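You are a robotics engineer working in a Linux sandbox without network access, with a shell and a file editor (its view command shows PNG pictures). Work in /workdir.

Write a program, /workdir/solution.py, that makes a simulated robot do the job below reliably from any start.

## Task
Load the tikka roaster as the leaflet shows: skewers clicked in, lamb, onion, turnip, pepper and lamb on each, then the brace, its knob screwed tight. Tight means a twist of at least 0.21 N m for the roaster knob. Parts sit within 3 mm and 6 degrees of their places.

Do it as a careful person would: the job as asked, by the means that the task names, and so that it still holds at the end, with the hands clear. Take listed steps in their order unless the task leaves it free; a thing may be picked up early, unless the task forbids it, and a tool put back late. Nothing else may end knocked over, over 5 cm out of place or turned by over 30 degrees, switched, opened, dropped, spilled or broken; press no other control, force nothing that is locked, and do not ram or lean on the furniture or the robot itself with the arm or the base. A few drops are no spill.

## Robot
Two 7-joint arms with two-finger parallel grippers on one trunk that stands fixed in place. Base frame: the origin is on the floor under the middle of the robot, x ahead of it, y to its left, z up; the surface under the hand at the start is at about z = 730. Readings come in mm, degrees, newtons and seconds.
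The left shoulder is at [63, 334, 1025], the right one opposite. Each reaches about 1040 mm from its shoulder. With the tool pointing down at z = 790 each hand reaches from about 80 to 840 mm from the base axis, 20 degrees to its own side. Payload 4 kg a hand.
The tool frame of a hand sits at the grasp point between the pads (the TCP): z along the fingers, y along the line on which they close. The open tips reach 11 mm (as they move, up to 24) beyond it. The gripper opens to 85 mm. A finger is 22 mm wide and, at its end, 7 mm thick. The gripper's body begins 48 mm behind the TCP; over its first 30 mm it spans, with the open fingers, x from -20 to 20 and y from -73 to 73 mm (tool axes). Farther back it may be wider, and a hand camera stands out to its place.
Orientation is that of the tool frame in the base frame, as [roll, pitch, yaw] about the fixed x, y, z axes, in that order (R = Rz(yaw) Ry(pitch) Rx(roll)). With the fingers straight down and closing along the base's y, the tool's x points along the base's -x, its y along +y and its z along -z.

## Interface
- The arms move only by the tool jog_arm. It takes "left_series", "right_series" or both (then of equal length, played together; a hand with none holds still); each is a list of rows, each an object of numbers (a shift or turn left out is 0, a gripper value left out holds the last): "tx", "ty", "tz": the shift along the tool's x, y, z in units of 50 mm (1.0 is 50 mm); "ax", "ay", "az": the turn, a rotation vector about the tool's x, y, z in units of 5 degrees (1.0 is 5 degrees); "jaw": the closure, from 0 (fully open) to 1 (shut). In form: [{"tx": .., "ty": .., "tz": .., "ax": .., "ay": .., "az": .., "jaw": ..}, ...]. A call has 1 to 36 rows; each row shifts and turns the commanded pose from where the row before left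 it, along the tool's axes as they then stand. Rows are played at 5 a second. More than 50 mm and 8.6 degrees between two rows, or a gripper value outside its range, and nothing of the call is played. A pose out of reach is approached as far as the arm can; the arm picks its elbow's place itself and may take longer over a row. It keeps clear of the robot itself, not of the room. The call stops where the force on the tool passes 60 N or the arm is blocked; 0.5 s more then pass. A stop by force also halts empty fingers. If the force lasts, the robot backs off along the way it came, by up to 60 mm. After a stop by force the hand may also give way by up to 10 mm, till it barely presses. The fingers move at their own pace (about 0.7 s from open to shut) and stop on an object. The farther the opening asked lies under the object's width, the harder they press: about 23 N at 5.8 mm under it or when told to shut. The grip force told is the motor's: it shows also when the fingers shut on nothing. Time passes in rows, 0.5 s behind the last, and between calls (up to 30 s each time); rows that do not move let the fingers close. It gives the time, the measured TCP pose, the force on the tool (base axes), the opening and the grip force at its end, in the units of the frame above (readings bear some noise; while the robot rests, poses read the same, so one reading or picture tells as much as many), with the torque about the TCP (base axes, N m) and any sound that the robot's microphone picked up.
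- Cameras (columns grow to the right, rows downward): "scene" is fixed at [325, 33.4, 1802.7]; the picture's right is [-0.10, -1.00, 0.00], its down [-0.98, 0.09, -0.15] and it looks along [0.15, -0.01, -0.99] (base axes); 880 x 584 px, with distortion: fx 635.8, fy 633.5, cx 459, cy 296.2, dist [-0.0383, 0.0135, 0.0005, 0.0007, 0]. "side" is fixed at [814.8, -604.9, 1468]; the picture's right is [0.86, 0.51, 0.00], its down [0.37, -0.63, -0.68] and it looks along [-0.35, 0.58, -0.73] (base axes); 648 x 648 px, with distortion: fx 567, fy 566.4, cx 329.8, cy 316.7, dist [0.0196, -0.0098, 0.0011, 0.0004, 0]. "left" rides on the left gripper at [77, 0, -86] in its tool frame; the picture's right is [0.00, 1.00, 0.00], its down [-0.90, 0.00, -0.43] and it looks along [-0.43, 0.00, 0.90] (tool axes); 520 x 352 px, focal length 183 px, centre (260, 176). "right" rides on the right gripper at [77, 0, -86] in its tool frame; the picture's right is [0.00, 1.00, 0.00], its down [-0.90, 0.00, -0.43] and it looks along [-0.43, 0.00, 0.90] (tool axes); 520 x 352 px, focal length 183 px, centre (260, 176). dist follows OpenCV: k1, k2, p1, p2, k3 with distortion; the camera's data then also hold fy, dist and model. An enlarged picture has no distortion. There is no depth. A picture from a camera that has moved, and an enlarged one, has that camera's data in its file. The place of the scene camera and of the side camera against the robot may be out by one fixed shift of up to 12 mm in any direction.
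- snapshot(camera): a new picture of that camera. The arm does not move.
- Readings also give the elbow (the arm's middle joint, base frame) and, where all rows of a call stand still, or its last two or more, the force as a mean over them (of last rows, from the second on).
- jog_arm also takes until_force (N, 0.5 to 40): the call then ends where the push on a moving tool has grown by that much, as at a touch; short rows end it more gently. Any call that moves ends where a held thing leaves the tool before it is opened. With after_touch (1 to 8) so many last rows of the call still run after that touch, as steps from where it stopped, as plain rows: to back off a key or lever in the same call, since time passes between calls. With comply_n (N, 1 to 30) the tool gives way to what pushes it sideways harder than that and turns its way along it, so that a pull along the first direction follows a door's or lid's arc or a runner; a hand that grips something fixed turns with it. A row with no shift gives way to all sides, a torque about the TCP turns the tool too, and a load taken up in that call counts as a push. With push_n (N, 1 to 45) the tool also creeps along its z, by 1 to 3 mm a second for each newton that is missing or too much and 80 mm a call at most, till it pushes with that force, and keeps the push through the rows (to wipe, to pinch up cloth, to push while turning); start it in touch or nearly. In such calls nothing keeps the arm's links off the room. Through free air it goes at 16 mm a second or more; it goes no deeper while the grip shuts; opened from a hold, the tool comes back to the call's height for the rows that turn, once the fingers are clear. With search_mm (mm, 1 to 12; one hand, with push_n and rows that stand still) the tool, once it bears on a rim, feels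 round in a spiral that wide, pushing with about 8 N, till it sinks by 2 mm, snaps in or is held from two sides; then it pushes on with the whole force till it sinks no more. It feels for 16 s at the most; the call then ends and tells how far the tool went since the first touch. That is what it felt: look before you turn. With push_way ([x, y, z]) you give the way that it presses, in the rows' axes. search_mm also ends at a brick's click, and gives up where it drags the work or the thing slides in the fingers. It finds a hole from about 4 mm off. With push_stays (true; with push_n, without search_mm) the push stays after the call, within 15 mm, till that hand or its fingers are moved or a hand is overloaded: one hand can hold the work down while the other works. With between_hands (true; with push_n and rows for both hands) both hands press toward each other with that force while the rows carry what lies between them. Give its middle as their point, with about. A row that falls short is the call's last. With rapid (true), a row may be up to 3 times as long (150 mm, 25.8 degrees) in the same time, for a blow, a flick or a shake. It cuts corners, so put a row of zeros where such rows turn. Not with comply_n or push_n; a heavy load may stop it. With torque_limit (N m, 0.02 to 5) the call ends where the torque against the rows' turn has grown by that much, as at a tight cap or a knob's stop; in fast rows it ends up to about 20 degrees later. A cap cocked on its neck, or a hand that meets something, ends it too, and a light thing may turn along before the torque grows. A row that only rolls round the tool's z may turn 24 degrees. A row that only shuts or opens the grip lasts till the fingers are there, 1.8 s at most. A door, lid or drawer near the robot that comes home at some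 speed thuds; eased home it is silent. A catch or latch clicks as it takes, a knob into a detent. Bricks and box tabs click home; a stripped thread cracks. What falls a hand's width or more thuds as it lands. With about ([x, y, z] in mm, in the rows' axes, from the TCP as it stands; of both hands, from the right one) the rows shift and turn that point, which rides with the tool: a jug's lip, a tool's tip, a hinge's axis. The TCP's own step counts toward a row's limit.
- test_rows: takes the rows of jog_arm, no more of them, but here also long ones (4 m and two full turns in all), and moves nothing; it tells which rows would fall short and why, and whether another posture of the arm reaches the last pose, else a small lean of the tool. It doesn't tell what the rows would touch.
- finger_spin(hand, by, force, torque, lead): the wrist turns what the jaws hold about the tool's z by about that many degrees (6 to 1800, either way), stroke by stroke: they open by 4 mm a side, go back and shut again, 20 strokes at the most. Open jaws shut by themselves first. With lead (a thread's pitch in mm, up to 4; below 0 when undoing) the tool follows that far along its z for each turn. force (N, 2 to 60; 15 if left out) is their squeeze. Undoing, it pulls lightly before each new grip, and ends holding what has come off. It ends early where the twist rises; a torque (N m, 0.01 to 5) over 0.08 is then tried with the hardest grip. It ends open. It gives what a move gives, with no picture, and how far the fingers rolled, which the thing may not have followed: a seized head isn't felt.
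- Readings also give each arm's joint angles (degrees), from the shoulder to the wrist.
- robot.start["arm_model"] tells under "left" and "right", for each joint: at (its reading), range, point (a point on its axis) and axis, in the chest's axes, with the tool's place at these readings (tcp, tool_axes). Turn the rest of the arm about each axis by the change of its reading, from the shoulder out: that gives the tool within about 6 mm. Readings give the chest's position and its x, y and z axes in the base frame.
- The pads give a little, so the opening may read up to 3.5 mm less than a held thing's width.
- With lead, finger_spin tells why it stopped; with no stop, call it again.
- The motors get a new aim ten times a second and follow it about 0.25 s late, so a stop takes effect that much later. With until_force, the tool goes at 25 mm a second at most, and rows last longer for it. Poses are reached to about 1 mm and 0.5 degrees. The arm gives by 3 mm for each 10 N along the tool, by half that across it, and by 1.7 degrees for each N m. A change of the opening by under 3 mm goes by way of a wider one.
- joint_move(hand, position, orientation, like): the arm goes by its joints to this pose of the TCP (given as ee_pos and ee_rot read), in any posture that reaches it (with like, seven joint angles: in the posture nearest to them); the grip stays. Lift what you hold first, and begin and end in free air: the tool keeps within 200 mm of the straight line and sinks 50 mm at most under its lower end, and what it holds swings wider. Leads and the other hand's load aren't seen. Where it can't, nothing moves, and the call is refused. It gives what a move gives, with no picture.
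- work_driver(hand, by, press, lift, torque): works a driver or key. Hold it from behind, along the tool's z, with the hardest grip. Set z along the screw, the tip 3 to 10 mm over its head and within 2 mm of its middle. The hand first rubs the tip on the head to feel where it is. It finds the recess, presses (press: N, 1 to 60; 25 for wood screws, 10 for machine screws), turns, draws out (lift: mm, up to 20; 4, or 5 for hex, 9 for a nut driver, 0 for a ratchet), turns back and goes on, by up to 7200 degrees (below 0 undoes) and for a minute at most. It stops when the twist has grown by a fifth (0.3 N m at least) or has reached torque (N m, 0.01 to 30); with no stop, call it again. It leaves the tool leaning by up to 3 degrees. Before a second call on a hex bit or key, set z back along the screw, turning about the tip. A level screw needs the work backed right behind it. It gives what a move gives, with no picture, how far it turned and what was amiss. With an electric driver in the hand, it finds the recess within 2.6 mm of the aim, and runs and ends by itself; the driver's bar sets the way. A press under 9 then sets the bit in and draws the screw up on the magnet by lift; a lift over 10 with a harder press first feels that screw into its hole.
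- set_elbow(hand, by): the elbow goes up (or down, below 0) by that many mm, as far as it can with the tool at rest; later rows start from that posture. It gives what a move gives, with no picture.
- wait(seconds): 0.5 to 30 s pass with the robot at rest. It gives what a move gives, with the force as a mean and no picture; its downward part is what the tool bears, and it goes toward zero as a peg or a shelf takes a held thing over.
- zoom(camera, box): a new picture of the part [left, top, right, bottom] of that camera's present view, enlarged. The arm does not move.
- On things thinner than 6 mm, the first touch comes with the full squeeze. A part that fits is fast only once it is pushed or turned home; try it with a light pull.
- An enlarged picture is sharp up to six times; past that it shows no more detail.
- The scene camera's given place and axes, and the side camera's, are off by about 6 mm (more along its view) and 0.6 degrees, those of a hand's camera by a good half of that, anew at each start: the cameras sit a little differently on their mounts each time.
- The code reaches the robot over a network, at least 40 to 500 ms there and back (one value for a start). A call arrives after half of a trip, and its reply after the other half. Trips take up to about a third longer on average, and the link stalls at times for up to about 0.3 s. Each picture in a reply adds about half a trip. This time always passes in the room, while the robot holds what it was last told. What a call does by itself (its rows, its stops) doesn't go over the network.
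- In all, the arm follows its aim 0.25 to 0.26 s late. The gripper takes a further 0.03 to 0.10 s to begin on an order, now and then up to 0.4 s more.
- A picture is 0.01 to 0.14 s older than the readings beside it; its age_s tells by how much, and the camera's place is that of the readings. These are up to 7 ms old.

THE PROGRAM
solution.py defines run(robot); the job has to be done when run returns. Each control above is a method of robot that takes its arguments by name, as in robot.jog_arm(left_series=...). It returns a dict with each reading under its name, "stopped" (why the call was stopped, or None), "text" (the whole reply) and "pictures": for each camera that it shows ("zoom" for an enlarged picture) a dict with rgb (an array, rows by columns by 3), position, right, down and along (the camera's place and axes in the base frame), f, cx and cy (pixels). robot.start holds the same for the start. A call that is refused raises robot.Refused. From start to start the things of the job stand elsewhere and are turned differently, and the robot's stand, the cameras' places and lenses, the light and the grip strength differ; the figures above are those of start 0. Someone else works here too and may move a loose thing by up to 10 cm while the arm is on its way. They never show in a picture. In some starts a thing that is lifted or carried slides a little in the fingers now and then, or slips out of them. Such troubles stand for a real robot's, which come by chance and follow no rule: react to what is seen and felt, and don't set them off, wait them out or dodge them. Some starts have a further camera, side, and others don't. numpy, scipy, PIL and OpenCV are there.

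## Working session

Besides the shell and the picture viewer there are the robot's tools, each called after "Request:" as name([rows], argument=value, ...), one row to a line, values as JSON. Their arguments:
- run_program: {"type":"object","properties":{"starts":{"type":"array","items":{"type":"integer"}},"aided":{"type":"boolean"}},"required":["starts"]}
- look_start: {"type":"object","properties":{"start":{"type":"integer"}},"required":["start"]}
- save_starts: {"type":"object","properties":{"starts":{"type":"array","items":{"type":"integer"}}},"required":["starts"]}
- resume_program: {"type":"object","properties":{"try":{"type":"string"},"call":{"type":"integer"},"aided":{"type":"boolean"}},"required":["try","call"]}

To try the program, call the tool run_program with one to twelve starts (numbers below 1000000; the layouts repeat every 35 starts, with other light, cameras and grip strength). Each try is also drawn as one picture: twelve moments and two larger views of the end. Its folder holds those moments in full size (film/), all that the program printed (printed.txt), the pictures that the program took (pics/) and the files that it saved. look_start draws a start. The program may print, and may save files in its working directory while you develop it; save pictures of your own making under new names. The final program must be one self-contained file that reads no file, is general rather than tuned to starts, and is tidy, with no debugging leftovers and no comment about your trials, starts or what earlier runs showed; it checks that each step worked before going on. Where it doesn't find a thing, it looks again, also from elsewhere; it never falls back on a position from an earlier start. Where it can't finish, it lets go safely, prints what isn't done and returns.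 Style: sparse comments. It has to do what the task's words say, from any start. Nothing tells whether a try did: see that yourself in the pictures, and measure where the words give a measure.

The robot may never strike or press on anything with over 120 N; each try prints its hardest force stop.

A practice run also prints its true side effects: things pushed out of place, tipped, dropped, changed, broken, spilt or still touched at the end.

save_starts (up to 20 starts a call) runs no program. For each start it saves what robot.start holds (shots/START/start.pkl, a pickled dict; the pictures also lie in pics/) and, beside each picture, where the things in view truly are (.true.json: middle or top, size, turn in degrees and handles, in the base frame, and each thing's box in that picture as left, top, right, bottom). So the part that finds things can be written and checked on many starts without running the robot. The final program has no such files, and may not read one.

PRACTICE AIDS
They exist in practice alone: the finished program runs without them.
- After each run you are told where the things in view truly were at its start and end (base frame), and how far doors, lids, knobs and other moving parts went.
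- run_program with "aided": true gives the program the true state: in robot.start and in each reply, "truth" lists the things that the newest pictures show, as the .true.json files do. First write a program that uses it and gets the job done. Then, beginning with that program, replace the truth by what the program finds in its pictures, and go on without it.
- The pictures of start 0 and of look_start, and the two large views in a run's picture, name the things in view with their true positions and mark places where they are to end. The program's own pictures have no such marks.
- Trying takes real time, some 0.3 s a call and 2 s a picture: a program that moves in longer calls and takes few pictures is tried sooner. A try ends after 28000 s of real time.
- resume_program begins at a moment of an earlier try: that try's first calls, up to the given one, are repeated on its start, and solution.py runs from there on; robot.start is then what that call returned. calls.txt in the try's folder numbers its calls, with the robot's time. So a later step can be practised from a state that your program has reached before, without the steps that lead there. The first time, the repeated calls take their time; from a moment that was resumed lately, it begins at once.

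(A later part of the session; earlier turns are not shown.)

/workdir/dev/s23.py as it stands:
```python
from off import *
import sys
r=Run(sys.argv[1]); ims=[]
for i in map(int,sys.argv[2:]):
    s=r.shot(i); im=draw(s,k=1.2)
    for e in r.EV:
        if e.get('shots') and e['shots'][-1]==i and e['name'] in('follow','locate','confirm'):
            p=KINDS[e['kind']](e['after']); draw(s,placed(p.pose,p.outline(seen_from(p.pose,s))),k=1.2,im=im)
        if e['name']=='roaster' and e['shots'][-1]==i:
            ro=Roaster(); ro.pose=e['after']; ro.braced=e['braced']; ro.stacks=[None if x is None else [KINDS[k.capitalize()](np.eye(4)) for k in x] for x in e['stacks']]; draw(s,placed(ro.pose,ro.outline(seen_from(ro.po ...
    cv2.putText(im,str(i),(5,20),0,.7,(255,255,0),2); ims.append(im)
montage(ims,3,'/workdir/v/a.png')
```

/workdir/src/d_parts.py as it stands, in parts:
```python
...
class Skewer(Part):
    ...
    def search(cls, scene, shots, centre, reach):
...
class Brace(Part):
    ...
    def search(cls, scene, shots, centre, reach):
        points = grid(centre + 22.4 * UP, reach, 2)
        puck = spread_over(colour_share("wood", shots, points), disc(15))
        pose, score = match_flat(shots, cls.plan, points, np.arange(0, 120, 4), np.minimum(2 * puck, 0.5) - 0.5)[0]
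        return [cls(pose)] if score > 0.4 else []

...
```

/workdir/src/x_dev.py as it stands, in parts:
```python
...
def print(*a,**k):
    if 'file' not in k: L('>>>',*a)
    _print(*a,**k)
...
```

```bash
cd /workdir; python - <<'E'
import glob,re,numpy as np
E=[]
for f in sorted(glob.glob('runs/01[6-9]_*/log.txt')):
    for l in open(f):
        m=re.search(r'follow (lamb|onion|turnip|pepper).*err \[(.*?)\] tilt (\d+)',l)
        if m:
            e=np.array(m.group(2).split(),float); t=int(m.group(3)); t=min(t,180-t); E.append(np.r_[e,t])
            if abs(e).max()>3 or t>6: print(f[5:-8],l[:150].rstrip())
E=np.array(E); print(len(E),np.percentile(abs(E),[50,90,99],axis=0))
E
grep -h "follow skewer" runs/01[7-9]_*/log.txt | grep -oE "\[[0-9.]+\]" | tr -d '[]' | sort -n | head -30 | tr '\n' ' '; awk '$1>600 && $1<680' runs/019_start34/log.txt | grep -vE "swing|roaster q|route" | cut -c1-200;
```

```text
016_start3  323.1  199   follow lamb True d [-0.5  0.1  0.7] turn [0. 0. 0.] [] err [ 1.1  0.  -3.3] tilt 0 pic 199
016_start7  350.5  187   follow lamb True d [-3.2  0.3  4.9] turn [0. 0. 0.] [] err [-0.4 -0.2 -5.5] tilt 0 pic 187
016_start7  353.4  190   follow lamb True d [-0.9  0.4  1.3] turn [0. 0. 0.] [] err [-0.9 -1.2 -7.5] tilt 0 pic 190
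016_start7  407.5  222   follow lamb True d [-2.1  1.   3.1] turn [0. 0. 0.] [] err [ 0.4  0.8 -3.8] tilt 1 pic 222
016_start7  410.2  225   follow lamb True d [-0.2 -0.3  0.3] turn [0. 0. 0.] [] err [ 0.5  0.7 -4.3] tilt 1 pic 225
017_start13  330.2  204   follow lamb True d [-4.1 -0.2 -2.8] turn [0. 0. 0.] [] err [-1.3  5.5  0.7] tilt 0 pic 69
017_start13  529.0  325   follow turnip True d [3.3 0.1 1.7] turn [0. 0. 0.] [] err [ 3.6  2.1 -0.7] tilt 0 pic 105
017_start13  531.3  328   follow turnip True d [ 5.1 -0.3  2.2] turn [0. 0. 0.] [] err [ 8.5  4.8 -0.9] tilt 0 pic 107
017_start13  540.8  336   follow turnip True d [2.  0.7 0.8] turn [0. 0. 0.] [] err [8.5 8.1 0.2] tilt 0 pic 109
017_start13  542.8  339   follow turnip True d [ 0.4 -0.3  0. ] turn [0. 0. 0.] [] err [ 8.3  7.9 -0.2] tilt 0 pic 111
017_start13  548.9  345   follow turnip True d [-2.3 -0.4 -1.1] turn [0. 0. 0.] [] err [6.3 6.3 0.1] tilt 0 pic 113
017_start13  551.0  348   follow turnip True d [2.6 0.2 1.1] turn [0. 0. 0.] [] err [8.2 8.5 0.1] tilt 0 pic 115
017_start13  557.9  355   follow turnip True d [-3.2 -0.5 -1.5] turn [0. 0. 0.] [] err [ 5.3  6.  -0.1] tilt 0 pic 117
017_start13  560.0  358   follow turnip True d [ 1.  -0.1  0.3] turn [0. 0. 0.] [] err [6.1 7.4 0.2] tilt 0 pic 119
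017_start13  565.8  364   follow turnip True d [1.9 0.9 0.8] turn [0. 0. 0.] [] err [8.4 7.6 0.8] tilt 0 pic 121
017_start13  567.9  367   follow turnip True d [-1.7 -0.8 -0.9] turn [0. 0. 0.] [] err [6.7 7.3 0.8] tilt 0 pic 123
017_start16  636.5  377   follow turnip True d [10.8 -0.1  6. ] turn [0. 0. 0.] [] err [10.7  4.7 -0.4] tilt 0 pic 118
017_start16  638.8  380   follow turnip True d [ 0.2 -0.3 -0.1] turn [0. 0. 0.] [] err [10.9  5.5  0.3] tilt 0 pic 120
017_start16  647.9  388   follow turnip True d [-0.4 -0.3 -0.4] turn [0. 0. 0.] [] err [ 9.7  4.8 -0.1] tilt 3 pic 122
017_start16  650.2  391   follow turnip True d [0.6 0.5 0.1] turn [0. 0. 0.] [] err [11.1  5.1  0.6] tilt 3 pic 124
017_start16  659.0  399   follow turnip True d [-0.3  0.1 -0.4] turn [0. 0. 0.] [] err [10.   5.3  0.1] tilt 3 pic 126
017_start16  661.5  402   follow turnip True d [ 0.2 -0.5 -0. ] turn [0. 0. 0.] [] err [10.4  5.1  0.5] tilt 3 pic 128
017_start16  670.3  410   follow turnip True d [-0.2  0.5 -0.2] turn [0. 0. 0.] [] err [10.3  4.6  0.5] tilt 3 pic 130
017_start16  672.7  413   follow turnip True d [ 0.7 -0.2  0.2] turn [0. 0. 0.] [] err [11.2  5.3  0.8] tilt 3 pic 132
017_start16  681.4  421   follow turnip True d [-0.3  0.4 -0.4] turn [0. 0. 0.] [] err [10.9  4.4  0.9] tilt 3 pic 134
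017_start16  683.7  424   follow turnip True d [ 0.1  0.  -0.1] turn [0. 0. 0.] [] err [10.3  4.8  1.7] tilt 3 pic 136
017_start16  692.4  432   follow turnip True d [-0.2 -0.5 -0.2] turn [0. 0. 0.] [] err [10.   5.1  1.6] tilt 4 pic 138
017_start16  694.8  435   follow turnip True d [0.5 0.3 0.1] turn [0. 0. 0.] [] err [10.7  5.4  1.3] tilt 4 pic 140
017_start16  745.2  466   follow turnip True d [ 7.2 -0.8  3. ] turn [0. 0. 0.] [] err [ 6.3  4.3 -0.6] tilt 0 pic 146
017_start16  748.2  469   follow turnip True d [5.2 0.5 2. ] turn [0. 0. 0.] [] err [11.6  5.4  0.1] tilt 0 pic 148
017_start16  757.9  477   follow turnip True d [-3.4  0.5 -1.5] turn [0. 0. 0.] [] err [ 8.2  4.  -0. ] tilt 0 pic 150
017_start16  760.3  480   follow turnip True d [ 2.8 -0.1  1.1] turn [0. 0. 0.] [] err [11.1  5.1  0.7] tilt 0 pic 152
017_start16  769.1  488   follow turnip True d [-3.6 -0.6 -1.6] turn [0. 0. 0.] [] err [ 7.3  3.5 -0.1] tilt 0 pic 154
017_start16  771.4  491   follow turnip True d [ 0.1 -0.2 -0.1] turn [0. 0. 0.] [] err [7.  4.5 0.2] tilt 0 pic 156
017_start16  779.9  499   follow turnip True d [0.6 0.6 0.3] turn [0. 0. 0.] [] err [7.7 3.5 0.2] tilt 1 pic 158
017_start16  782.2  502   follow turnip True d [3.2 0.5 1.1] turn [0. 0. 0.] [] err [11.1  5.4  0.3] tilt 0 pic 160
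017_start16  789.9  509   follow turnip True d [-3.2 -0.  -1.4] turn [0. 0. 0.] [] err [8.4 3.7 0.3] tilt 0 pic 162
017_start16  792.2  512   follow turnip True d [ 3.3 -0.2  1.2] turn [0. 0. 0.] [] err [11.8  5.6  0.9] tilt 1 pic 164
017_start16  800.5  520   follow turnip True d [-3.4  0.2 -1.5] turn [0. 0. 0.] [] err [7.8 3.  1.4] tilt 1 pic 166
017_start16  802.9  523   follow turnip True d [ 1.5 -0.5  0.6] turn [0. 0. 0.] [] err [9.5 4.7 1.3] tilt 1 pic 168
017_start16  852.5  555   follow turnip True d [9.1 1.1 3.7] turn [0. 0. 0.] [] err [9.8 2.6 0.3] tilt 0 pic 174
017_start16  855.2  558   follow turnip True d [ 2.3 -0.2  0.8] turn [0. 0. 0.] [] err [11.7  4.5 -0.4] tilt 0 pic 176
017_start16  863.5  565   follow turnip True d [-2.5 -0.4 -1.2] turn [0. 0. 0.] [] err [8.5 3.6 0.4] tilt 0 pic 178
017_start16  865.8  568   follow turnip True d [ 2.8 -0.1  1. ] turn [0. 0. 0.] [] err [11.1  5.   0.4] tilt 0 pic 180
017_start16  872.2  574   follow turnip True d [-3.6 -0.4 -1.6] turn [0. 0. 0.] [] err [7.4 3.2 0.7] tilt 0 pic 182
017_start16  874.6  577   follow turnip True d [3.5 0.2 1.4] turn [0. 0. 0.] [] err [10.8  5.2  0.1] tilt 0 pic 184
017_start16  883.7  585   follow turnip True d [-3.3 -0.5 -1.6] turn [0. 0. 0.] [] err [8.3 4.  0.7] tilt 0 pic 186
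017_start16  886.0  588   follow turnip True d [1.9 0.  0.8] turn [0. 0. 0.] [] err [9.9 4.8 1. ] tilt 0 pic 188
017_start16  893.4  595   follow turnip True d [-1.8 -0.1 -0.8] turn [0. 0. 0.] [] err [8.  4.1 1.3] tilt 1 pic 190
017_start16  895.7  598   follow turnip True d [3.5 0.4 1.3] turn [0. 0. 0.] [] err [11.6  5.7  0.4] tilt 1 pic 192
017_start16  904.8  606   follow turnip True d [ 0.1  0.5 -0.1] turn [0. 0. 0.] [] err [11.2  4.8  0.6] tilt 1 pic 194
017_start16  906.9  609   follow turnip True d [-1.9 -0.5 -1. ] turn [0. 0. 0.] [] err [9.8 4.1 1.7] tilt 0 pic 196
017_start16  954.5  639   follow turnip True d [11.6  0.3  4.4] turn [0. 0. 0.] [] err [11.7  4.7  0.5] tilt 3 pic 202
017_start16  957.5  642   follow turnip True d [ 0.4 -0.1 -0.2] turn [0. 0. 0.] [] err [12.2  4.8  0.5] tilt 3 pic 204
017_start16  966.8  650   follow turnip True d [-3.  -0.1 -1.5] turn [0. 0. 0.] [] err [8.3 3.3 1.3] tilt 3 pic 206
017_start16  969.1  653   follow turnip True d [3.3 0.3 1.1] turn [0. 0. 0.] [] err [12.4  4.7  0.6] tilt 3 pic 208
017_start16  976.0  659   follow turnip True d [-4.6 -1.5 -2.2] turn [0. 0. 0.] [] err [6.4 3.8 1.7] tilt 3 pic 210
017_start16  978.4  662   follow turnip True d [5.1 2.  1.6] turn [0. 0. 0.] [] err [12.6  4.5  1.5] tilt 3 pic 212
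017_start16  986.8  670   follow turnip True d [-2.6  0.1 -1.3] turn [0. 0. 0.] [] err [9.7 3.4 2. ] tilt 3 pic 214
017_start16  989.1  673   follow turnip True d [ 2.5 -0.6  0.8] turn [0. 0. 0.] [] err [12.3  4.6  1.7] tilt 3 pic 216
017_start16  998.2  681   follow turnip True d [ 0.7 -0.7 -0.4] turn [0. 0. 0.] [] err [12.4  5.5  3. ] tilt 3 pic 218
017_start16 1000.5  684   follow turnip True d [-0.4  1.3 -0.4] turn [0. 0. 0.] [] err [12.2  4.1  2.5] tilt 3 pic 220
017_start16 1007.7  691   follow turnip True d [-3.8 -0.4 -1.7] turn [0. 0. 0.] [] err [7.7 2.8 3.4] tilt 3 pic 222
017_start16 1010.0  694   follow turnip True d [4.7 0.1 1.4] turn [0. 0. 0.] [] err [12.5  5.1  4.1] tilt 3 pic 224
017_start16 1058.7  725   follow turnip True d [9.5 0.5 3.9] turn [0. 0. 0.] [] err [ 9.9  3.4 -0.7] tilt 2 pic 230
017_start16 1061.4  728   follow turnip True d [ 1.7 -0.1  0.5] turn [0. 0. 0.] [] err [11.4  4.6 -0.7] tilt 2 pic 232
017_start16 1070.9  736   follow turnip True d [-4.   1.  -1.9] turn [0. 0. 0.] [] err [ 8.5 -0.5  1.1] tilt 2 pic 234
017_start16 1073.0  739   follow turnip True d [-1.1 -0.3 -0.6] turn [0. 0. 0.] [] err [ 6.7 -0.5 -0.4] tilt 2 pic 236
017_start16 1081.8  747   follow turnip True d [0.2 0.  0. ] turn [0. 0. 0.] [] err [ 6.2 -0.6  0.5] tilt 2 pic 238
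017_start16 1083.9  750   follow turnip True d [ 1.6 -0.1  0.6] turn [0. 0. 0.] [] err [ 8.3  0.6 -0.2] tilt 2 pic 240
017_start16 1092.7  758   follow turnip True d [ 0.1 -0.  -0. ] turn [0. 0. 0.] [] err [8.  0.6 0.2] tilt 2 pic 242
017_start16 1094.8  761   follow turnip True d [ 2.4 -0.8  1. ] turn [0. 0. 0.] [] err [11.   1.   0.2] tilt 2 pic 244
017_start16 1101.4  767   follow turnip True d [-4.3  0.6 -2. ] turn [0. 0. 0.] [] err [5.6 0.1 1. ] tilt 3 pic 246
017_start16 1103.6  770   follow turnip True d [ 1.5 -0.1  0.6] turn [0. 0. 0.] [] err [7.8 0.7 0.9] tilt 3 pic 248
017_start16 1112.1  778   follow turnip True d [0.3 0.2 0.2] turn [0. 0. 0.] [] err [7.9 0.8 1.1] tilt 3 pic 250
017_start16 1114.2  781   follow turnip True d [ 2.9 -0.4  1.1] turn [0. 0. 0.] [] err [11.4  1.8  0.2] tilt 3 pic 252
017_start16 1164.1  814   follow turnip True d [ 7.8 -0.2  3.3] turn [0. 0. 0.] [] err [ 7.2  3.8 -0.6] tilt 0 pic 258
017_start16 1166.8  817   follow turnip True d [3.6 0.3 1.3] turn [0. 0. 0.] [] err [11.8  4.6 -0. ] tilt 3 pic 260
017_start16 1174.5  823   follow turnip True d [-0.   0.2 -0.3] turn [0. 0. 0.] [] err [11.6  4.5 -0.1] tilt 2 pic 262
017_start16 1176.8  826   follow turnip True d [ 0.2  0.3 -0.2] turn [0. 0. 0.] [] err [11.4  4.7  0.6] tilt 2 pic 264
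017_start16 1185.7  834   follow turnip True d [-4.9 -0.6 -2.1] turn [0. 0. 0.] [] err [6.1 3.1 0.4] tilt 3 pic 266
017_start16 1188.1  837   follow turnip True d [4.9 0.6 1.9] turn [0. 0. 0.] [] err [12.   4.6  0.2] tilt 3 pic 268
017_start16 1197.0  845   follow turnip True d [-4.2 -0.3 -1.9] turn [0. 0. 0.] [] err [7.8 2.9 1.3] tilt 4 pic 270
017_start16 1199.3  848   follow turnip True d [4.3 0.1 1.6] turn [0. 0. 0.] [] err [11.6  4.5  1.2] tilt 4 pic 272
017_start16 1208.2  856   follow turnip True d [-2.8  0.4 -1.5] turn [0. 0. 0.] [] err [9.5 2.5 0.7] tilt 4 pic 274
017_start16 1210.6  859   follow turnip True d [ 3.1 -0.4  1.1] turn [0. 0. 0.] [] err [12.5  5.2  1.2] tilt 4 pic 276
017_start16 1217.1  865   follow turnip True d [-4.7 -0.7 -2. ] turn [0. 0. 0.] [] err [6.7 3.2 1.4] tilt 4 pic 278
017_start16 1219.4  868   follow turnip True d [4.7 0.8 1.7] turn [0. 0. 0.] [] err [11.2  4.4  2.3] tilt 4 pic 280
017_start16 1268.6  899   follow turnip True d [ 7.7 -0.4  3.2] turn [0. 0. 0.] [] err [ 7.2  3.1 -0.1] tilt 0 pic 286
017_start16 1271.3  902   follow turnip True d [4.5 0.5 1.7] turn [0. 0. 0.] [] err [11.4  5.5  0.4] tilt 0 pic 288
017_start16 1280.7  910   follow turnip True d [-4.4 -0.7 -2. ] turn [0. 0. 0.] [] err [6.5 4.3 0.5] tilt 0 pic 290
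017_start16 1283.1  913   follow turnip True d [2.3 0.5 1. ] turn [0. 0. 0.] [] err [9.4 4.9 0.4] tilt 0 pic 292
017_start16 1292.0  921   follow turnip True d [-1.2  1.2 -0.6] turn [0. 0. 0.] [] err [9.2 2.7 0.7] tilt 1 pic 294
017_start16 1294.4  924   follow turnip True d [ 1.3 -0.5  0.5] turn [0. 0. 0.] [] err [9.6 4.  0.5] tilt 0 pic 296
017_start16 1301.8  931   follow turnip True d [-2.3 -0.9 -1.1] turn [0. 0. 0.] [] err [6.9 3.1 0.2] tilt 0 pic 298
017_start16 1304.2  934   follow turnip True d [2.4 0.3 1. ] turn [0. 0. 0.] [] err [9.4 4.5 0.9] tilt 0 pic 300
017_start16 1312.9  942   follow turnip True d [-1.9 -0.2 -0.9] turn [0. 0. 0.] [] err [8.1 4.1 0.3] tilt 2 pic 302
017_start16 1315.2  945   follow turnip True d [3.3 0.3 1.3] turn [0. 0. 0.] [] err [10.9  4.6  1. ] tilt 2 pic 304
017_start16 1324.3  953   follow turnip True d [-2.9  1.  -1.3] turn [0. 0. 0.] [] err [8.5 2.7 0.7] tilt 3 pic 306
017_start16 1326.6  956   follow turnip True d [ 1.5 -0.6  0.6] turn [0. 0. 0.] [] err [9.3 3.8 0.7] tilt 3 pic 308
017_start16 1377.0  988   follow turnip True d [8.2 0.  3.5] turn [0. 0. 0.] [] err [8.  3.4 0.2] tilt 0 pic 314
017_start16 1379.8  991   follow turnip True d [3.6 0.1 1.4] turn [0. 0. 0.] [] err [12.   5.3 -0.7] tilt 0 pic 316
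017_start16 1387.9  998   follow turnip True d [-2.7  0.8 -1.3] turn [0. 0. 0.] [] err [8.7 3.1 0.6] tilt 0 pic 318
017_start16 1390.3 1001   follow turnip True d [ 0.7 -1.5  0.2] turn [0. 0. 0.] [] err [9.4 4.7 0.3] tilt 0 pic 320
017_start16 1398.0 1008   follow turnip True d [-1.2  0.9 -0.5] turn [0. 0. 0.] [] err [8.8 3.8 0.6] tilt 1 pic 322
017_start16 1400.2 1011   follow turnip True d [ 0.6 -0.5  0.1] turn [0. 0. 0.] [] err [ 8.4  4.6 -0.3] tilt 1 pic 324
017_start16 1406.6 1017   follow turnip True d [-1.6 -0.1 -0.7] turn [0. 0. 0.] [] err [7.3 4.  0.1] tilt 1 pic 326
017_start16 1409.0 1020   follow turnip True d [4.4 0.5 1.7] turn [0. 0. 0.] [] err [11.8  4.8  0.3] tilt 1 pic 328
017_start16 1417.9 1028   follow turnip True d [-3.9 -0.6 -1.8] turn [0. 0. 0.] [] err [7.1 3.8 0.7] tilt 1 pic 330
017_start16 1420.2 1031   follow turnip True d [3.7 0.9 1.4] turn [0. 0. 0.] [] err [11.3  4.7  0.9] tilt 1 pic 332
017_start16 1428.8 1039   follow turnip True d [-3.2 -0.3 -1.4] turn [0. 0. 0.] [] err [8.2 3.  0.6] tilt 1 pic 334
017_start16 1431.1 1042   follow turnip True d [3.4 0.5 1.3] turn [0. 0. 0.] [] err [11.7  4.4  0.9] tilt 1 pic 336
017_start16 1481.8 1074   follow turnip True d [9.  1.4 3.8] turn [0. 0. 0.] [] err [ 9.5  2.8 -0.3] tilt 0 pic 342
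017_start16 1484.6 1077   follow turnip True d [ 3.3 -0.7  1.2] turn [0. 0. 0.] [] err [11.7  4.5  0.1] tilt 0 pic 344
017_start16 1494.7 1085   follow turnip True d [-3.1  0.3 -1.4] turn [0. 0. 0.] [] err [ 8.9  3.2 -0.1] tilt 0 pic 346
017_start16 1497.1 1088   follow turnip True d [ 0.7 -0.4  0.2] turn [0. 0. 0.] [] err [ 9.5  3.8 -0.5] tilt 3 pic 348
017_start16 1505.2 1095   follow turnip True d [-0.5  0.5 -0.3] turn [0. 0. 0.] [] err [ 9.2  3.3 -0.3] tilt 3 pic 350
017_start16 1507.5 1098   follow turnip True d [ 0.6 -0.8  0.2] turn [0. 0. 0.] [] err [9.  4.  0.3] tilt 4 pic 352
017_start16 1516.4 1106   follow turnip True d [-1.   0.7 -0.5] turn [0. 0. 0.] [] err [9.3 2.3 0.3] tilt 4 pic 354
017_start16 1518.8 1109   follow turnip True d [ 2.5 -0.1  1. ] turn [0. 0. 0.] [] err [11.9  4.5  0. ] tilt 6 pic 356
017_start16 1527.6 1117   follow turnip True d [-5.4 -2.  -2.4] turn [0. 0. 0.] [] err [5.3 3.6 0.6] tilt 6 pic 358
017_start16 1529.9 1120   follow turnip True d [3.4 0.  1.5] turn [0. 0. 0.] [] err [8.3 5.1 0.3] tilt 6 pic 360
017_start16 1537.5 1127   follow turnip True d [-3.4  0.2 -1.5] turn [0. 0. 0.] [] err [5.8 3.1 0.5] tilt 6 pic 362
017_start16 1539.8 1130   follow turnip True d [3.9 0.8 1.6] turn [0. 0. 0.] [] err [9.1 4.2 0.2] tilt 6 pic 364
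017_start16 1593.5 1166   follow turnip True d [11.6  0.5  4.7] turn [0. 0. 0.] [] err [11.6  3.9  0.5] tilt 0 pic 372
017_start16 1603.0 1174   follow turnip True d [-1.7 -0.4 -0.8] turn [0. 0. 0.] [] err [9.2 3.8 0.1] tilt 0 pic 374
017_start16 1605.4 1177   follow turnip True d [2.5 0.1 0.9] turn [0. 0. 0.] [] err [11.6  4.4 -0. ] tilt 0 pic 376
017_start16 1614.6 1185   follow turnip True d [-2.3 -0.2 -1.1] turn [0. 0. 0.] [] err [ 9.   3.6 -0.2] tilt 0 pic 378
017_start16 1617.0 1188   follow turnip True d [1.8 0.2 0.6] turn [0. 0. 0.] [] err [11.6  4.3  0.2] tilt 0 pic 380
< truncated lines 130-402 >
....3 -0.1] turn [0. 0. 0.] [] err [ 2.4  5.9 -0.6] tilt 0 pic 144
017_start24  679.1  447   follow turnip True d [1.3 0.2 0.9] turn [0. 0. 0.] [] err [ 2.6  7.4 -0.1] tilt 0 pic 146
017_start24  681.7  450   follow turnip True d [-0.4  0.2 -0.2] turn [0. 0. 0.] [] err [ 2.2  7.2 -0.2] tilt 1 pic 148
017_start24  728.6  481   follow turnip True d [4.7 0.5 2.9] turn [0. 0. 0.] [] err [1.1 5.6 0.2] tilt 0 pic 154
017_start24  731.5  484   follow turnip True d [1.2 0.7 0.5] turn [0. 0. 0.] [] err [ 2.3  7.  -1.3] tilt 0 pic 156
017_start24  742.2  493   follow turnip True d [-1.7 -0.3 -0.9] turn [0. 0. 0.] [] err [ 1.7  5.1 -0.7] tilt 0 pic 158
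017_start24  744.9  496   follow turnip True d [2.5 0.3 1.5] turn [0. 0. 0.] [] err [ 2.3  7.5 -0.7] tilt 0 pic 160
017_start24  752.1  502   follow turnip True d [-0.3 -0.1 -0.1] turn [0. 0. 0.] [] err [ 2.5  6.6 -0.2] tilt 0 pic 162
017_start24  809.9  534   follow turnip True d [3.4 1.2 2.1] turn [0. 0. 0.] [] err [3.6 2.5 0. ] tilt 0 pic 171
017_start24  812.9  537   follow turnip True d [ 3.8 -0.2  2.3] turn [0. 0. 0.] [] err [6.8 5.9 0. ] tilt 0 pic 173
017_start24  824.2  545   follow turnip True d [-1.5  0.1 -0.8] turn [0. 0. 0.] [] err [ 3.7  5.7 -0.3] tilt 0 pic 175
017_start24  827.2  548   follow turnip True d [ 1.8 -1.   1.1] turn [0. 0. 0.] [] err [ 4.   8.4 -0.8] tilt 0 pic 177
017_start24  839.2  558   follow turnip True d [7.7 0.3 4.5] turn [0. 0. 0.] [] err [4.3 9.1 0.2] tilt 0 pic 181
017_start24  849.6  566   follow turnip True d [-3.4  0.7 -2.1] turn [0. 0. 0.] [] err [ 4.2  4.4 -0.6] tilt 0 pic 183
017_start24  852.6  569   follow turnip True d [-0.7 -0.3 -0.3] turn [0. 0. 0.] [] err [ 3.1  4.6 -0.5] tilt 0 pic 185
017_start24  861.4  576   follow turnip True d [0.5 0.1 0.4] turn [0. 0. 0.] [] err [3.8 5.4 0.2] tilt 0 pic 187
017_start24  864.4  579   follow turnip True d [ 2.8 -0.8  1.6] turn [0. 0. 0.] [] err [ 4.4  8.1 -0.5] tilt 0 pic 189
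017_start24  873.1  586   follow turnip True d [-1.8  1.8 -1.1] turn [0. 0. 0.] [] err [ 4.5  5.6 -0.2] tilt 0 pic 191
017_start24  876.2  589   follow turnip True d [-1.4 -0.7 -0.7] turn [0. 0. 0.] [] err [ 3.5  3.9 -0.6] tilt 0 pic 193
017_start24  926.1  622   follow turnip True d [5.2 1.6 2.9] turn [0. 0. 0.] [] err [3.2 5.6 0.2] tilt 0 pic 201
017_start24  936.4  630   follow turnip True d [-0.8 -0.5 -0.4] turn [0. 0. 0.] [] err [3.8 3.8 0.1] tilt 0 pic 203
017_start24  939.4  633   follow turnip True d [-0.8 -0.2 -0.4] turn [0. 0. 0.] [] err [ 2.7  3.4 -0.9] tilt 0 pic 205
017_start24  950.5  642   follow turnip True d [ 1.4 -0.1  0.9] turn [0. 0. 0.] [] err [ 3.9  5.8 -0.6] tilt 0 pic 207
017_start24  953.5  645   follow turnip True d [-1.5 -0.1 -0.8] turn [0. 0. 0.] [] err [2.5 3.6 0.2] tilt 0 pic 209
017_start24  962.6  652   follow turnip True d [2.  0.1 1.3] turn [0. 0. 0.] [] err [ 3.7  5.5 -0.7] tilt 0 pic 211
017_start24  965.6  655   follow turnip True d [ 0.3 -1.3  0.2] turn [0. 0. 0.] [] err [ 2.5  6.8 -1. ] tilt 0 pic 213
017_start24  976.6  664   follow turnip True d [-0.7  0.6 -0.4] turn [0. 0. 0.] [] err [ 2.9  5.7 -0.8] tilt 0 pic 215
017_start24  979.6  667   follow turnip True d [ 0.8 -1.   0.4] turn [0. 0. 0.] [] err [ 2.8  7.1 -0.1] tilt 0 pic 217
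017_start24  990.5  676   follow turnip True d [0.1 1.  0.1] turn [0. 0. 0.] [] err [ 3.5  6.9 -0.7] tilt 0 pic 219
017_start24  993.5  679   follow turnip True d [-0.2 -1.4 -0.2] turn [0. 0. 0.] [] err [ 2.3  7.2 -0.1] tilt 0 pic 221
017_start24 1041.3  710   follow turnip True d [4.  0.4 2.5] turn [0. 0. 0.] [] err [1.5 4.1 0. ] tilt 0 pic 227
017_start24 1044.3  713   follow turnip True d [2.  0.7 1.1] turn [0. 0. 0.] [] err [2.6 6.  0.2] tilt 0 pic 229
017_start24 1054.9  722   follow turnip True d [-1.   0.2 -0.6] turn [0. 0. 0.] [] err [2.3 5.5 0.3] tilt 0 pic 231
017_start24 1057.9  725   follow turnip True d [ 0.9 -0.1  0.3] turn [0. 0. 0.] [] err [ 2.5  5.9 -0.2] tilt 0 pic 233
017_start24 1068.6  734   follow turnip True d [-0.8  0.2 -0.5] turn [0. 0. 0.] [] err [2.7 5.3 0. ] tilt 0 pic 235
017_start24 1071.6  737   follow turnip True d [1.2 0.4 0.6] turn [0. 0. 0.] [] err [2.7 6.7 0.3] tilt 0 pic 237
017_start24 1082.7  746   follow turnip True d [-0.4 -0.6 -0.2] turn [0. 0. 0.] [] err [ 3.4  5.  -0.1] tilt 0 pic 239
017_start24 1085.7  749   follow turnip True d [ 3.1 -0.5  1.9] turn [0. 0. 0.] [] err [ 4.6  9.  -0.2] tilt 0 pic 241
017_start24 1096.6  758   follow turnip True d [-2.7  0.3 -1.6] turn [0. 0. 0.] [] err [3.9 5.8 0.5] tilt 0 pic 243
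017_start24 1099.6  761   follow turnip True d [ 1.4 -0.8  0.9] turn [0. 0. 0.] [] err [4.3 7.8 0.3] tilt 1 pic 245
017_start24 1110.2  770   follow turnip True d [-3.1  0.2 -1.8] turn [0. 0. 0.] [] err [ 2.3  4.4 -0.4] tilt 0 pic 247
017_start24 1113.1  773   follow turnip True d [ 3.9 -0.2  2.3] turn [0. 0. 0.] [] err [4.6 8.2 0.1] tilt 1 pic 249
017_start24 1160.9  804   follow turnip True d [6.6 1.1 3.9] turn [0. 0. 0.] [] err [1.9 7.5 0.2] tilt 0 pic 255
017_start24 1163.9  807   follow turnip True d [-1.1 -0.1 -0.8] turn [0. 0. 0.] [] err [2.3 6.5 0.7] tilt 0 pic 257
017_start24 1175.3  816   follow turnip True d [0.2 0.1 0.2] turn [0. 0. 0.] [] err [ 3.9  5.5 -0.1] tilt 0 pic 259
017_start24 1178.3  819   follow turnip True d [ 1.8 -0.7  1. ] turn [0. 0. 0.] [] err [ 4.2  7.7 -0.4] tilt 1 pic 261
017_start24 1187.0  826   follow turnip True d [-1.6  1.1 -1.1] turn [0. 0. 0.] [] err [4.6 6.3 0.1] tilt 0 pic 263
017_start24 1190.0  829   follow turnip True d [ 0.3 -2.4 -0. ] turn [0. 0. 0.] [] err [2.4 7.3 0.2] tilt 0 pic 265
017_start24 1200.9  838   follow turnip True d [-1.3  1.9 -0.8] turn [0. 0. 0.] [] err [3.2 4.6 0.6] tilt 0 pic 267
017_start24 1203.9  841   follow turnip True d [-0.2  0.  -0. ] turn [0. 0. 0.] [] err [3.5 5.1 0. ] tilt 0 pic 269
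017_start24 1217.8  853   follow turnip True d [ 5.7 -1.2  3.2] turn [0. 0. 0.] [] err [4.3 8.7 0.2] tilt 0 pic 273
017_start24 1228.7  862   follow turnip True d [-2.2  0.9 -1.3] turn [0. 0. 0.] [] err [ 3.2  5.9 -0. ] tilt 0 pic 275
017_start24 1231.7  865   follow turnip True d [ 1.8 -0.9  1. ] turn [0. 0. 0.] [] err [4.4 8.1 0.6] tilt 0 pic 277
017_start24 1279.7  896   follow turnip True d [5.5 0.7 3.3] turn [0. 0. 0.] [] err [2.3 6.3 0.4] tilt 0 pic 283
017_start24 1282.7  899   follow turnip True d [2.5 0.5 1.4] turn [0. 0. 0.] [] err [ 2.4  8.4 -0.6] tilt 0 pic 285
017_start24 1293.9  908   follow turnip True d [-1.1 -0.4 -0.6] turn [0. 0. 0.] [] err [ 3.6  6.5 -0.3] tilt 0 pic 287
017_start24 1296.8  911   follow turnip True d [ 0.9 -0.7  0.6] turn [0. 0. 0.] [] err [ 4.2  8.2 -0.2] tilt 0 pic 289
017_start24 1307.6  920   follow turnip True d [-0.2  0.3 -0.1] turn [0. 0. 0.] [] err [ 4.4  7.3 -0.4] tilt 0 pic 291
017_start24 1310.6  923   follow turnip True d [ 0.8 -0.1  0.5] turn [0. 0. 0.] [] err [ 4.5  8.2 -0.7] tilt 0 pic 293
017_start24 1319.2  930   follow turnip True d [-1.7  0.2 -1. ] turn [0. 0. 0.] [] err [ 3.6  7.  -0.4] tilt 0 pic 295
017_start24 1322.2  933   follow turnip True d [2.6 0.4 1.5] turn [0. 0. 0.] [] err [ 5.2  9.  -0.5] tilt 0 pic 297
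017_start24 1336.1  945   follow turnip True d [ 5.6 -1.6  3.3] turn [0. 0. 0.] [] err [2.9 7.3 0.3] tilt 0 pic 301
017_start24 1347.2  954   follow turnip True d [-0.8  0.8 -0.4] turn [0. 0. 0.] [] err [ 3.   5.5 -0.4] tilt 0 pic 303
017_start24 1350.2  957   follow turnip True d [2.4 0.4 1.4] turn [0. 0. 0.] [] err [ 4.2  8.  -0.6] tilt 0 pic 305
017_start24 1396.5  986   follow turnip True d [3.6 0.7 2.2] turn [0. 0. 0.] [] err [ 2.   4.3 -0.7] tilt 0 pic 311
017_start24 1399.5  989   follow turnip True d [2.7 0.3 1.6] turn [0. 0. 0.] [] err [ 2.6  7.6 -0.6] tilt 0 pic 313
017_start24 1410.3  998   follow turnip True d [-0.7  0.2 -0.3] turn [0. 0. 0.] [] err [ 2.4  6.3 -0.6] tilt 0 pic 315
017_start24 1413.2 1001   follow turnip True d [-0.4 -0.7 -0.2] turn [0. 0. 0.] [] err [ 2.   5.5 -0.3] tilt 0 pic 317
017_start24 1424.7 1010   follow turnip True d [0.9 0.5 0.5] turn [0. 0. 0.] [] err [ 3.7  6.5 -0.6] tilt 0 pic 319
017_start24 1427.7 1013   follow turnip True d [ 2.1 -0.4  1.3] turn [0. 0. 0.] [] err [ 5.   8.7 -0.7] tilt 0 pic 321
017_start24 1438.6 1022   follow turnip True d [-3.5 -0.1 -2. ] turn [0. 0. 0.] [] err [ 3.2  5.2 -0.4] tilt 0 pic 323
017_start24 1441.6 1025   follow turnip True d [ 2.9 -0.3  1.7] turn [0. 0. 0.] [] err [ 4.4  7.7 -0.6] tilt 0 pic 325
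017_start24 1451.8 1033   follow turnip True d [-2.3  0.2 -1.3] turn [0. 0. 0.] [] err [ 2.9  6.  -0.3] tilt 0 pic 327
017_start24 1454.7 1036   follow turnip True d [2.6 0.1 1.6] turn [0. 0. 0.] [] err [ 4.3  8.1 -0.9] tilt 0 pic 329
017_start24 1465.8 1045   follow turnip True d [-1.7  1.3 -1.1] turn [0. 0. 0.] [] err [ 4.8  5.6 -1.1] tilt 0 pic 331
017_start24 1468.7 1048   follow turnip True d [ 0.1 -2.7 -0.1] turn [0. 0. 0.] [] err [ 2.1  7.  -0.3] tilt 0 pic 333
017_start24 1516.9 1079   follow turnip True d [5.6 0.9 3.3] turn [0. 0. 0.] [] err [1.6 5.9 0.5] tilt 0 pic 339
017_start24 1519.8 1082   follow turnip True d [1.7 0.4 0.9] turn [0. 0. 0.] [] err [ 2.6  8.2 -0.2] tilt 0 pic 341
017_start24 1530.7 1091   follow turnip True d [-0.6 -0.5 -0.3] turn [0. 0. 0.] [] err [3.6 7.1 0.3] tilt 0 pic 343
017_start24 1533.7 1094   follow turnip True d [ 0.7 -0.9  0.4] turn [0. 0. 0.] [] err [ 4.1  8.1 -0.6] tilt 0 pic 345
017_start24 1544.7 1103   follow turnip True d [-2.8  0.4 -1.6] turn [0. 0. 0.] [] err [ 2.7  4.1 -0.5] tilt 0 pic 347
017_start24 1547.8 1106   follow turnip True d [4.3 0.4 2.5] turn [0. 0. 0.] [] err [ 4.9  9.  -0.2] tilt 0 pic 349
017_start24 1558.7 1115   follow turnip True d [-2.7  0.1 -1.5] turn [0. 0. 0.] [] err [ 3.5  5.7 -0.4] tilt 0 pic 351
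017_start24 1561.6 1118   follow turnip True d [ 1.  -0.9  0.7] turn [0. 0. 0.] [] err [ 3.5  7.7 -0.6] tilt 0 pic 353
017_start24 1571.4 1126   follow turnip True d [-1.2  0.7 -0.7] turn [0. 0. 0.] [] err [ 3.2  6.3 -0.3] tilt 0 pic 355
017_start24 1574.4 1129   follow turnip True d [-0.4 -0.7 -0.2] turn [0. 0. 0.] [] err [ 2.2  5.8 -0.6] tilt 0 pic 357
017_start24 1585.5 1138   follow turnip True d [0.5 0.5 0.4] turn [0. 0. 0.] [] err [ 3.3  6.5 -0.2] tilt 0 pic 359
017_start24 1588.4 1141   follow turnip True d [ 2.1 -0.3  1.2] turn [0. 0. 0.] [] err [ 4.3  8.2 -0.8] tilt 0 pic 361
017_start24 1633.7 1169   follow turnip True d [4.3 0.5 2.7] turn [0. 0. 0.] [] err [3.  4.8 0.1] tilt 0 pic 367
017_start24 1636.6 1172   follow turnip True d [ 3.9 -0.3  2.2] turn [0. 0. 0.] [] err [ 5.   8.9 -0.3] tilt 0 pic 369
017_start24 1647.8 1181   follow turnip True d [-4.1  0.5 -2.4] turn [0. 0. 0.] [] err [ 2.3  3.9 -0.2] tilt 0 pic 371
017_start24 1650.8 1184   follow turnip True d [0.9 0.1 0.6] turn [0. 0. 0.] [] err [ 3.7  5.1 -0.4] tilt 0 pic 373
017_start24 1662.0 1193   follow turnip True d [0.2 0.2 0.2] turn [0. 0. 0.] [] err [ 3.3  4.8 -0.9] tilt 0 pic 375
017_start24 1665.0 1196   follow turnip True d [ 0.9 -2.1  0.4] turn [0. 0. 0.] [] err [ 1.9  6.7 -0.1] tilt 0 pic 377
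017_start24 1673.6 1203   follow turnip True d [-1.5  1.5 -0.8] turn [0. 0. 0.] [] err [ 2.7  4.6 -0.5] tilt 0 pic 379
017_start24 1676.6 1206   follow turnip True d [4.1 0.1 2.3] turn [0. 0. 0.] [] err [ 4.6  9.1 -0.3] tilt 0 pic 381
017_start3  499.8  317   follow onion True d [-5.1 -0.4 -2.6] turn [0. 0. 0.] [] err [-4.3 -1.2  0.4] tilt 0 pic 102
017_start3  559.2  356   follow turnip True d [6.6 0.5 2.9] turn [0. 0. 0.] [] err [ 1.   7.5 -0.7] tilt 0 pic 113
017_start3  561.7  359   follow turnip True d [-3.2  0.2 -1.3] turn [0. 0. 0.] [] err [ 0.7  4.3 -0.2] tilt 0 pic 115
017_start3  648.6  417   follow turnip True d [ 3.9 -0.1  1.8] turn [0. 0. 0.] [] err [ 1.6 -3.3 -0.1] tilt 0 pic 131
017_start8  342.6  210   follow lamb True d [-3.3 -0.3 -3.1] turn [0. 0. 0.] [] err [-2.7  4.5  0.1] tilt 0 pic 69
018_start1  599.2  295   follow onion  d [0. 0. 0.] turn [0. 0. 0.] [0.5] err [-0.7 -0.9  2. ] tilt 14 pic 88
018_start25  441.8  215   follow lamb  d [0. 0. 0.] turn [0. 0. 0.] [0.38] err [-0.8  0.9  1.6] tilt 19 pic 64
018_start25  469.4  236   follow lamb  d [0. 0. 0.] turn [0. 0. 0.] [0.38] err [-1.3  1.7  1.1] tilt 19 pic 69
018_start25  483.2  247   follow lamb  d [0. 0. 0.] turn [0. 0. 0.] [0.33] err [-0.9  0.7  2.1] tilt 19 pic 72
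018_start25  494.8  256   follow lamb  d [0. 0. 0.] turn [0. 0. 0.] [0.38] err [-1.   1.4  1.9] tilt 18 pic 75
019_start14  769.1  513   follow lamb  d [0. 0. 0.] turn [0. 0. 0.] [0.42] err [-0.4  1.2  0.8] tilt 13 pic 144
019_start14  792.2  533   follow lamb  d [0. 0. 0.] turn [0. 0. 0.] [0.46] err [-0.7  1.   1.1] tilt 12 pic 149
019_start14  805.0  544   follow lamb  d [0. 0. 0.] turn [0. 0. 0.] [0.52] err [-0.2  1.3  1.5] tilt 11 pic 152
019_start14  813.6  553   follow lamb  d [0. 0. 0.] turn [0. 0. 0.] [0.58] err [0.5 1.2 1. ] tilt 11 pic 156
1000 [[ 1.1    0.9    0.4    0.   ]
 [10.8    6.5    1.1    4.   ]
 [12.301  8.7    2.701  9.   ]]
0.11 0.12 0.17 0.2 0.2 0.23 0.23 0.25 0.25 0.26 0.27 0.29 0.3 0.31 0.32 0.32 0.33 0.33 0.35 0.37 0.4 0.4 0.41 0.42 0.42 0.42 0.42 0.42 0.43 0.44  601.2  343   confirm lamb True [0.87] pic 115
 601.2  343 CHOOSE Onion [ 550. -242.  744.] doubt 0.12 lean 13 left 14
 601.2  343   picking onion cost 1.07 r [ 549.1 -246.1  762.1] h132 t22 open 50 held [-4.5 -0.  18. ] skew 0  1.2s
 609.0  349   locate onion True [ 552. -241.  741.] d [ 2.  1. -3.] lean 15 ['m0.43 l15'] err [0. 0. 3.] tilt 0 pic 118
 609.0  349   picking onion cost 0.86 r [ 552.3 -242.4  757.7] h127 t15 open 50 held [-3.1  0.  16.5] skew -0  1.0s
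 614.3  352   locate onion True [ 551.8 -240.8  740.2] d [-0.2  0.2 -0.8] lean 16 ['m0.55 l16'] err [-0.2  0.2  2.2] tilt 0 pic 119
 614.3  352   picking onion cost 3.12 r [ 549.5 -245.4  762.2] h131 t12 open 50 held [-2.4  0.  22.5] skew 0  2.9s
 624.4  356   at grip off [ 0.3 -0.1  0.3]
 627.2  358   grasp onion w 32.9 F 10.7 force [ 0.  -2.1  4.7]
 628.5  359    jog_arm | stopped in row 3 (right hand): the held thing left the tool [ 550.1 -245.   775.5] F [-1.1  0.7  0.9]
 628.5  359 >>> Trying again: the onion left the fingers.
 632.5  361 LOOK onion [ 551.8 -240.8  740.2]
 659.5  374   found Onion[ 552 -238  744]0.6 Onion[ 380 -138  738]0.4 Onion[542  -2 747]0.2 pic 120 14s
 659.5  374 CHOOSE Onion [541.8  -2.  747. ] doubt 0.22 lean 0 left 14
 659.5  374   picking onion cost 1.00 r [542.3  -6.  765.9] h96 t30 open 50 held [-6.  -0.  18.4] skew 0  0.7s
 664.8  379   locate onion True [543.8  -4.2 747. ] d [ 2.  -2.2  0. ] lean 0 ['m0.26 l3'] err [-0.2  0.8  0. ] tilt 0 pic 126
 664.8  379   picking onion cost 0.70 r [544.3  -8.1 765.9] h96 t30 open 50 held [-6.   0.  18.4] skew 0  1.3s
 669.6  382   locate onion True [543.8  -4.3 747. ] d [-0.1 -0.1  0. ] lean 0 ['m0.28 l2'] err [-0.2  0.7  0. ] tilt 0 pic 127
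 669.6  382   picking onion cost 0.77 r [544.2  -8.3 765.9] h96 t30 open 50 held [-6.   0.  18.4] skew 0  1.0s
 677.6  386   at grip off [ 0.5  0.9 -0.1]
 679.2  387   grasp onion w 33.7 F 10.0 force [-0.4  0.1  3.1]
```

```bash
cd /workdir; awk '$1>380 && $1<760' runs/019_start12/log.txt | grep -vE "swing|roaster q|route|SURVEY" | cut -c1-150 | head -42; cd dev; python s23.py 019_12 68 69 70 71 72 73
```

```text
 384.6  226   locate skewer True [ 672.1 -109.9  741.5] d [-1.5  0.   1.5] lean 94 [0.57, 0.33, 0.51, 0.48]  pic 71
 384.6  226   picking skewer cost 6.96 l [ 621.7 -100.9  759.5] h176 t-16 open 20 held [-44.    0.   31.6] skew -0 RELAY 1.3s
 392.3  229    jog_arm | stopped in row 7 (left hand): touch [622.  -99.9 767.3] F [ 0.1 -0.8  1. ]
 392.3  229 >>> Trying again: a finger met something beside the skewer.
 427.1  256 stock ske[ 672 -107]0.7 lam[698 450]0.1 lam[540 432]0.1 lam[648 394]0.1 lam[348 354]0.1 lam[410 144]0.2 lam[436 250]0.2 oni[728  64]0.3 on
 482.5  279 stock ske[ 672 -106]0.9 lam[696 452]0.1 lam[650 392]0.1 lam[540 432]0.1 lam[412 146]0.2 lam[348 354]0.2 lam[440 250]0.3 oni[ 780 -258]0.1 
 482.5  279 CHOOSE FallenSkewer [ 672.3 -106.2  742.9] doubt 1.11 lean 93 left 18
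 482.5  279   picking skewer cost 3.88 l [ 611.2 -104.7  755.5] h-1 t48 open 20 held [31.8  0.  53.6] skew 0  2.3s
 527.9  287   locate skewer True [ 675.2 -109.8  727.9] d [  2.9  -3.5 -15. ] lean 88 [0.58, 0.3, 0.42, 0.56]  pic 98
 527.9  287   picking skewer cost 13.31 r [ 606.2 -103.5  755.3] h175 t2 open 20 held [-70.   -0.   25.5] skew 0 RELAY 0.9s
 554.2  295   locate skewer True [ 687.8 -110.7  731.6] d [12.5 -1.   3.7] lean 90 [0.43, 0.58, 0.48, 0.81]  pic 99
 554.2  295   picking skewer cost 10.19 r [ 642.8 -106.8  755.1] h175 t-0 open 20 held [-45.    0.   23.8] skew 0 RELAY 0.7s
 561.7  298    jog_arm | stopped in row 7 (right hand): touch [ 643.  -107.1  763.2] F [-0.7  0.5 -0.1]
 561.7  298 >>> Trying again: a finger met something beside the skewer.
 593.2  322 stock lam[698 452]0.1 lam[542 432]0.1 lam[650 392]0.2 lam[412 144]0.3 lam[436 250]0.4 lam[350 354]0.3 oni[726  66]0.4 oni[ 780 -256]0.1 on
 647.2  345 stock ske[ 672 -106]0.7 lam[650 392]0.1 lam[698 452]0.1 lam[540 430]0.1 lam[412 144]0.2 lam[350 354]0.2 lam[438 250]0.5 oni[ 778 -256]0.1 
 647.2  345 CHOOSE FallenSkewer [ 672.2 -106.2  743.1] doubt 1.19 lean 92 left 18
 647.2  345   picking skewer cost 4.35 l [ 612.2 -102.5  755.6] h-3 t47 open 20 held [31.8 -0.  52.5] skew 0  1.1s
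 692.1  353   locate skewer True [ 674.4 -110.   728.5] d [  2.2  -3.9 -14.5] lean 90 [0.55, 0.3, 0.42, 0.59]  pic 126
 692.1  353   picking skewer cost 17.83 r [ 629.5 -105.6  755. ] h174 t-0 open 20 held [-45.   -0.   26.6] skew 0 RELAY 0.8s
 692.1  353 >>> Trying again: there is no safe grip on the skewer.
 727.1  379 stock lam[698 452]0.1 lam[540 432]0.1 lam[648 394]0.1 lam[350 352]0.1 lam[410 144]0.2 lam[436 250]0.2 oni[728  64]0.4 oni[ 780 -254]0.3 on
```

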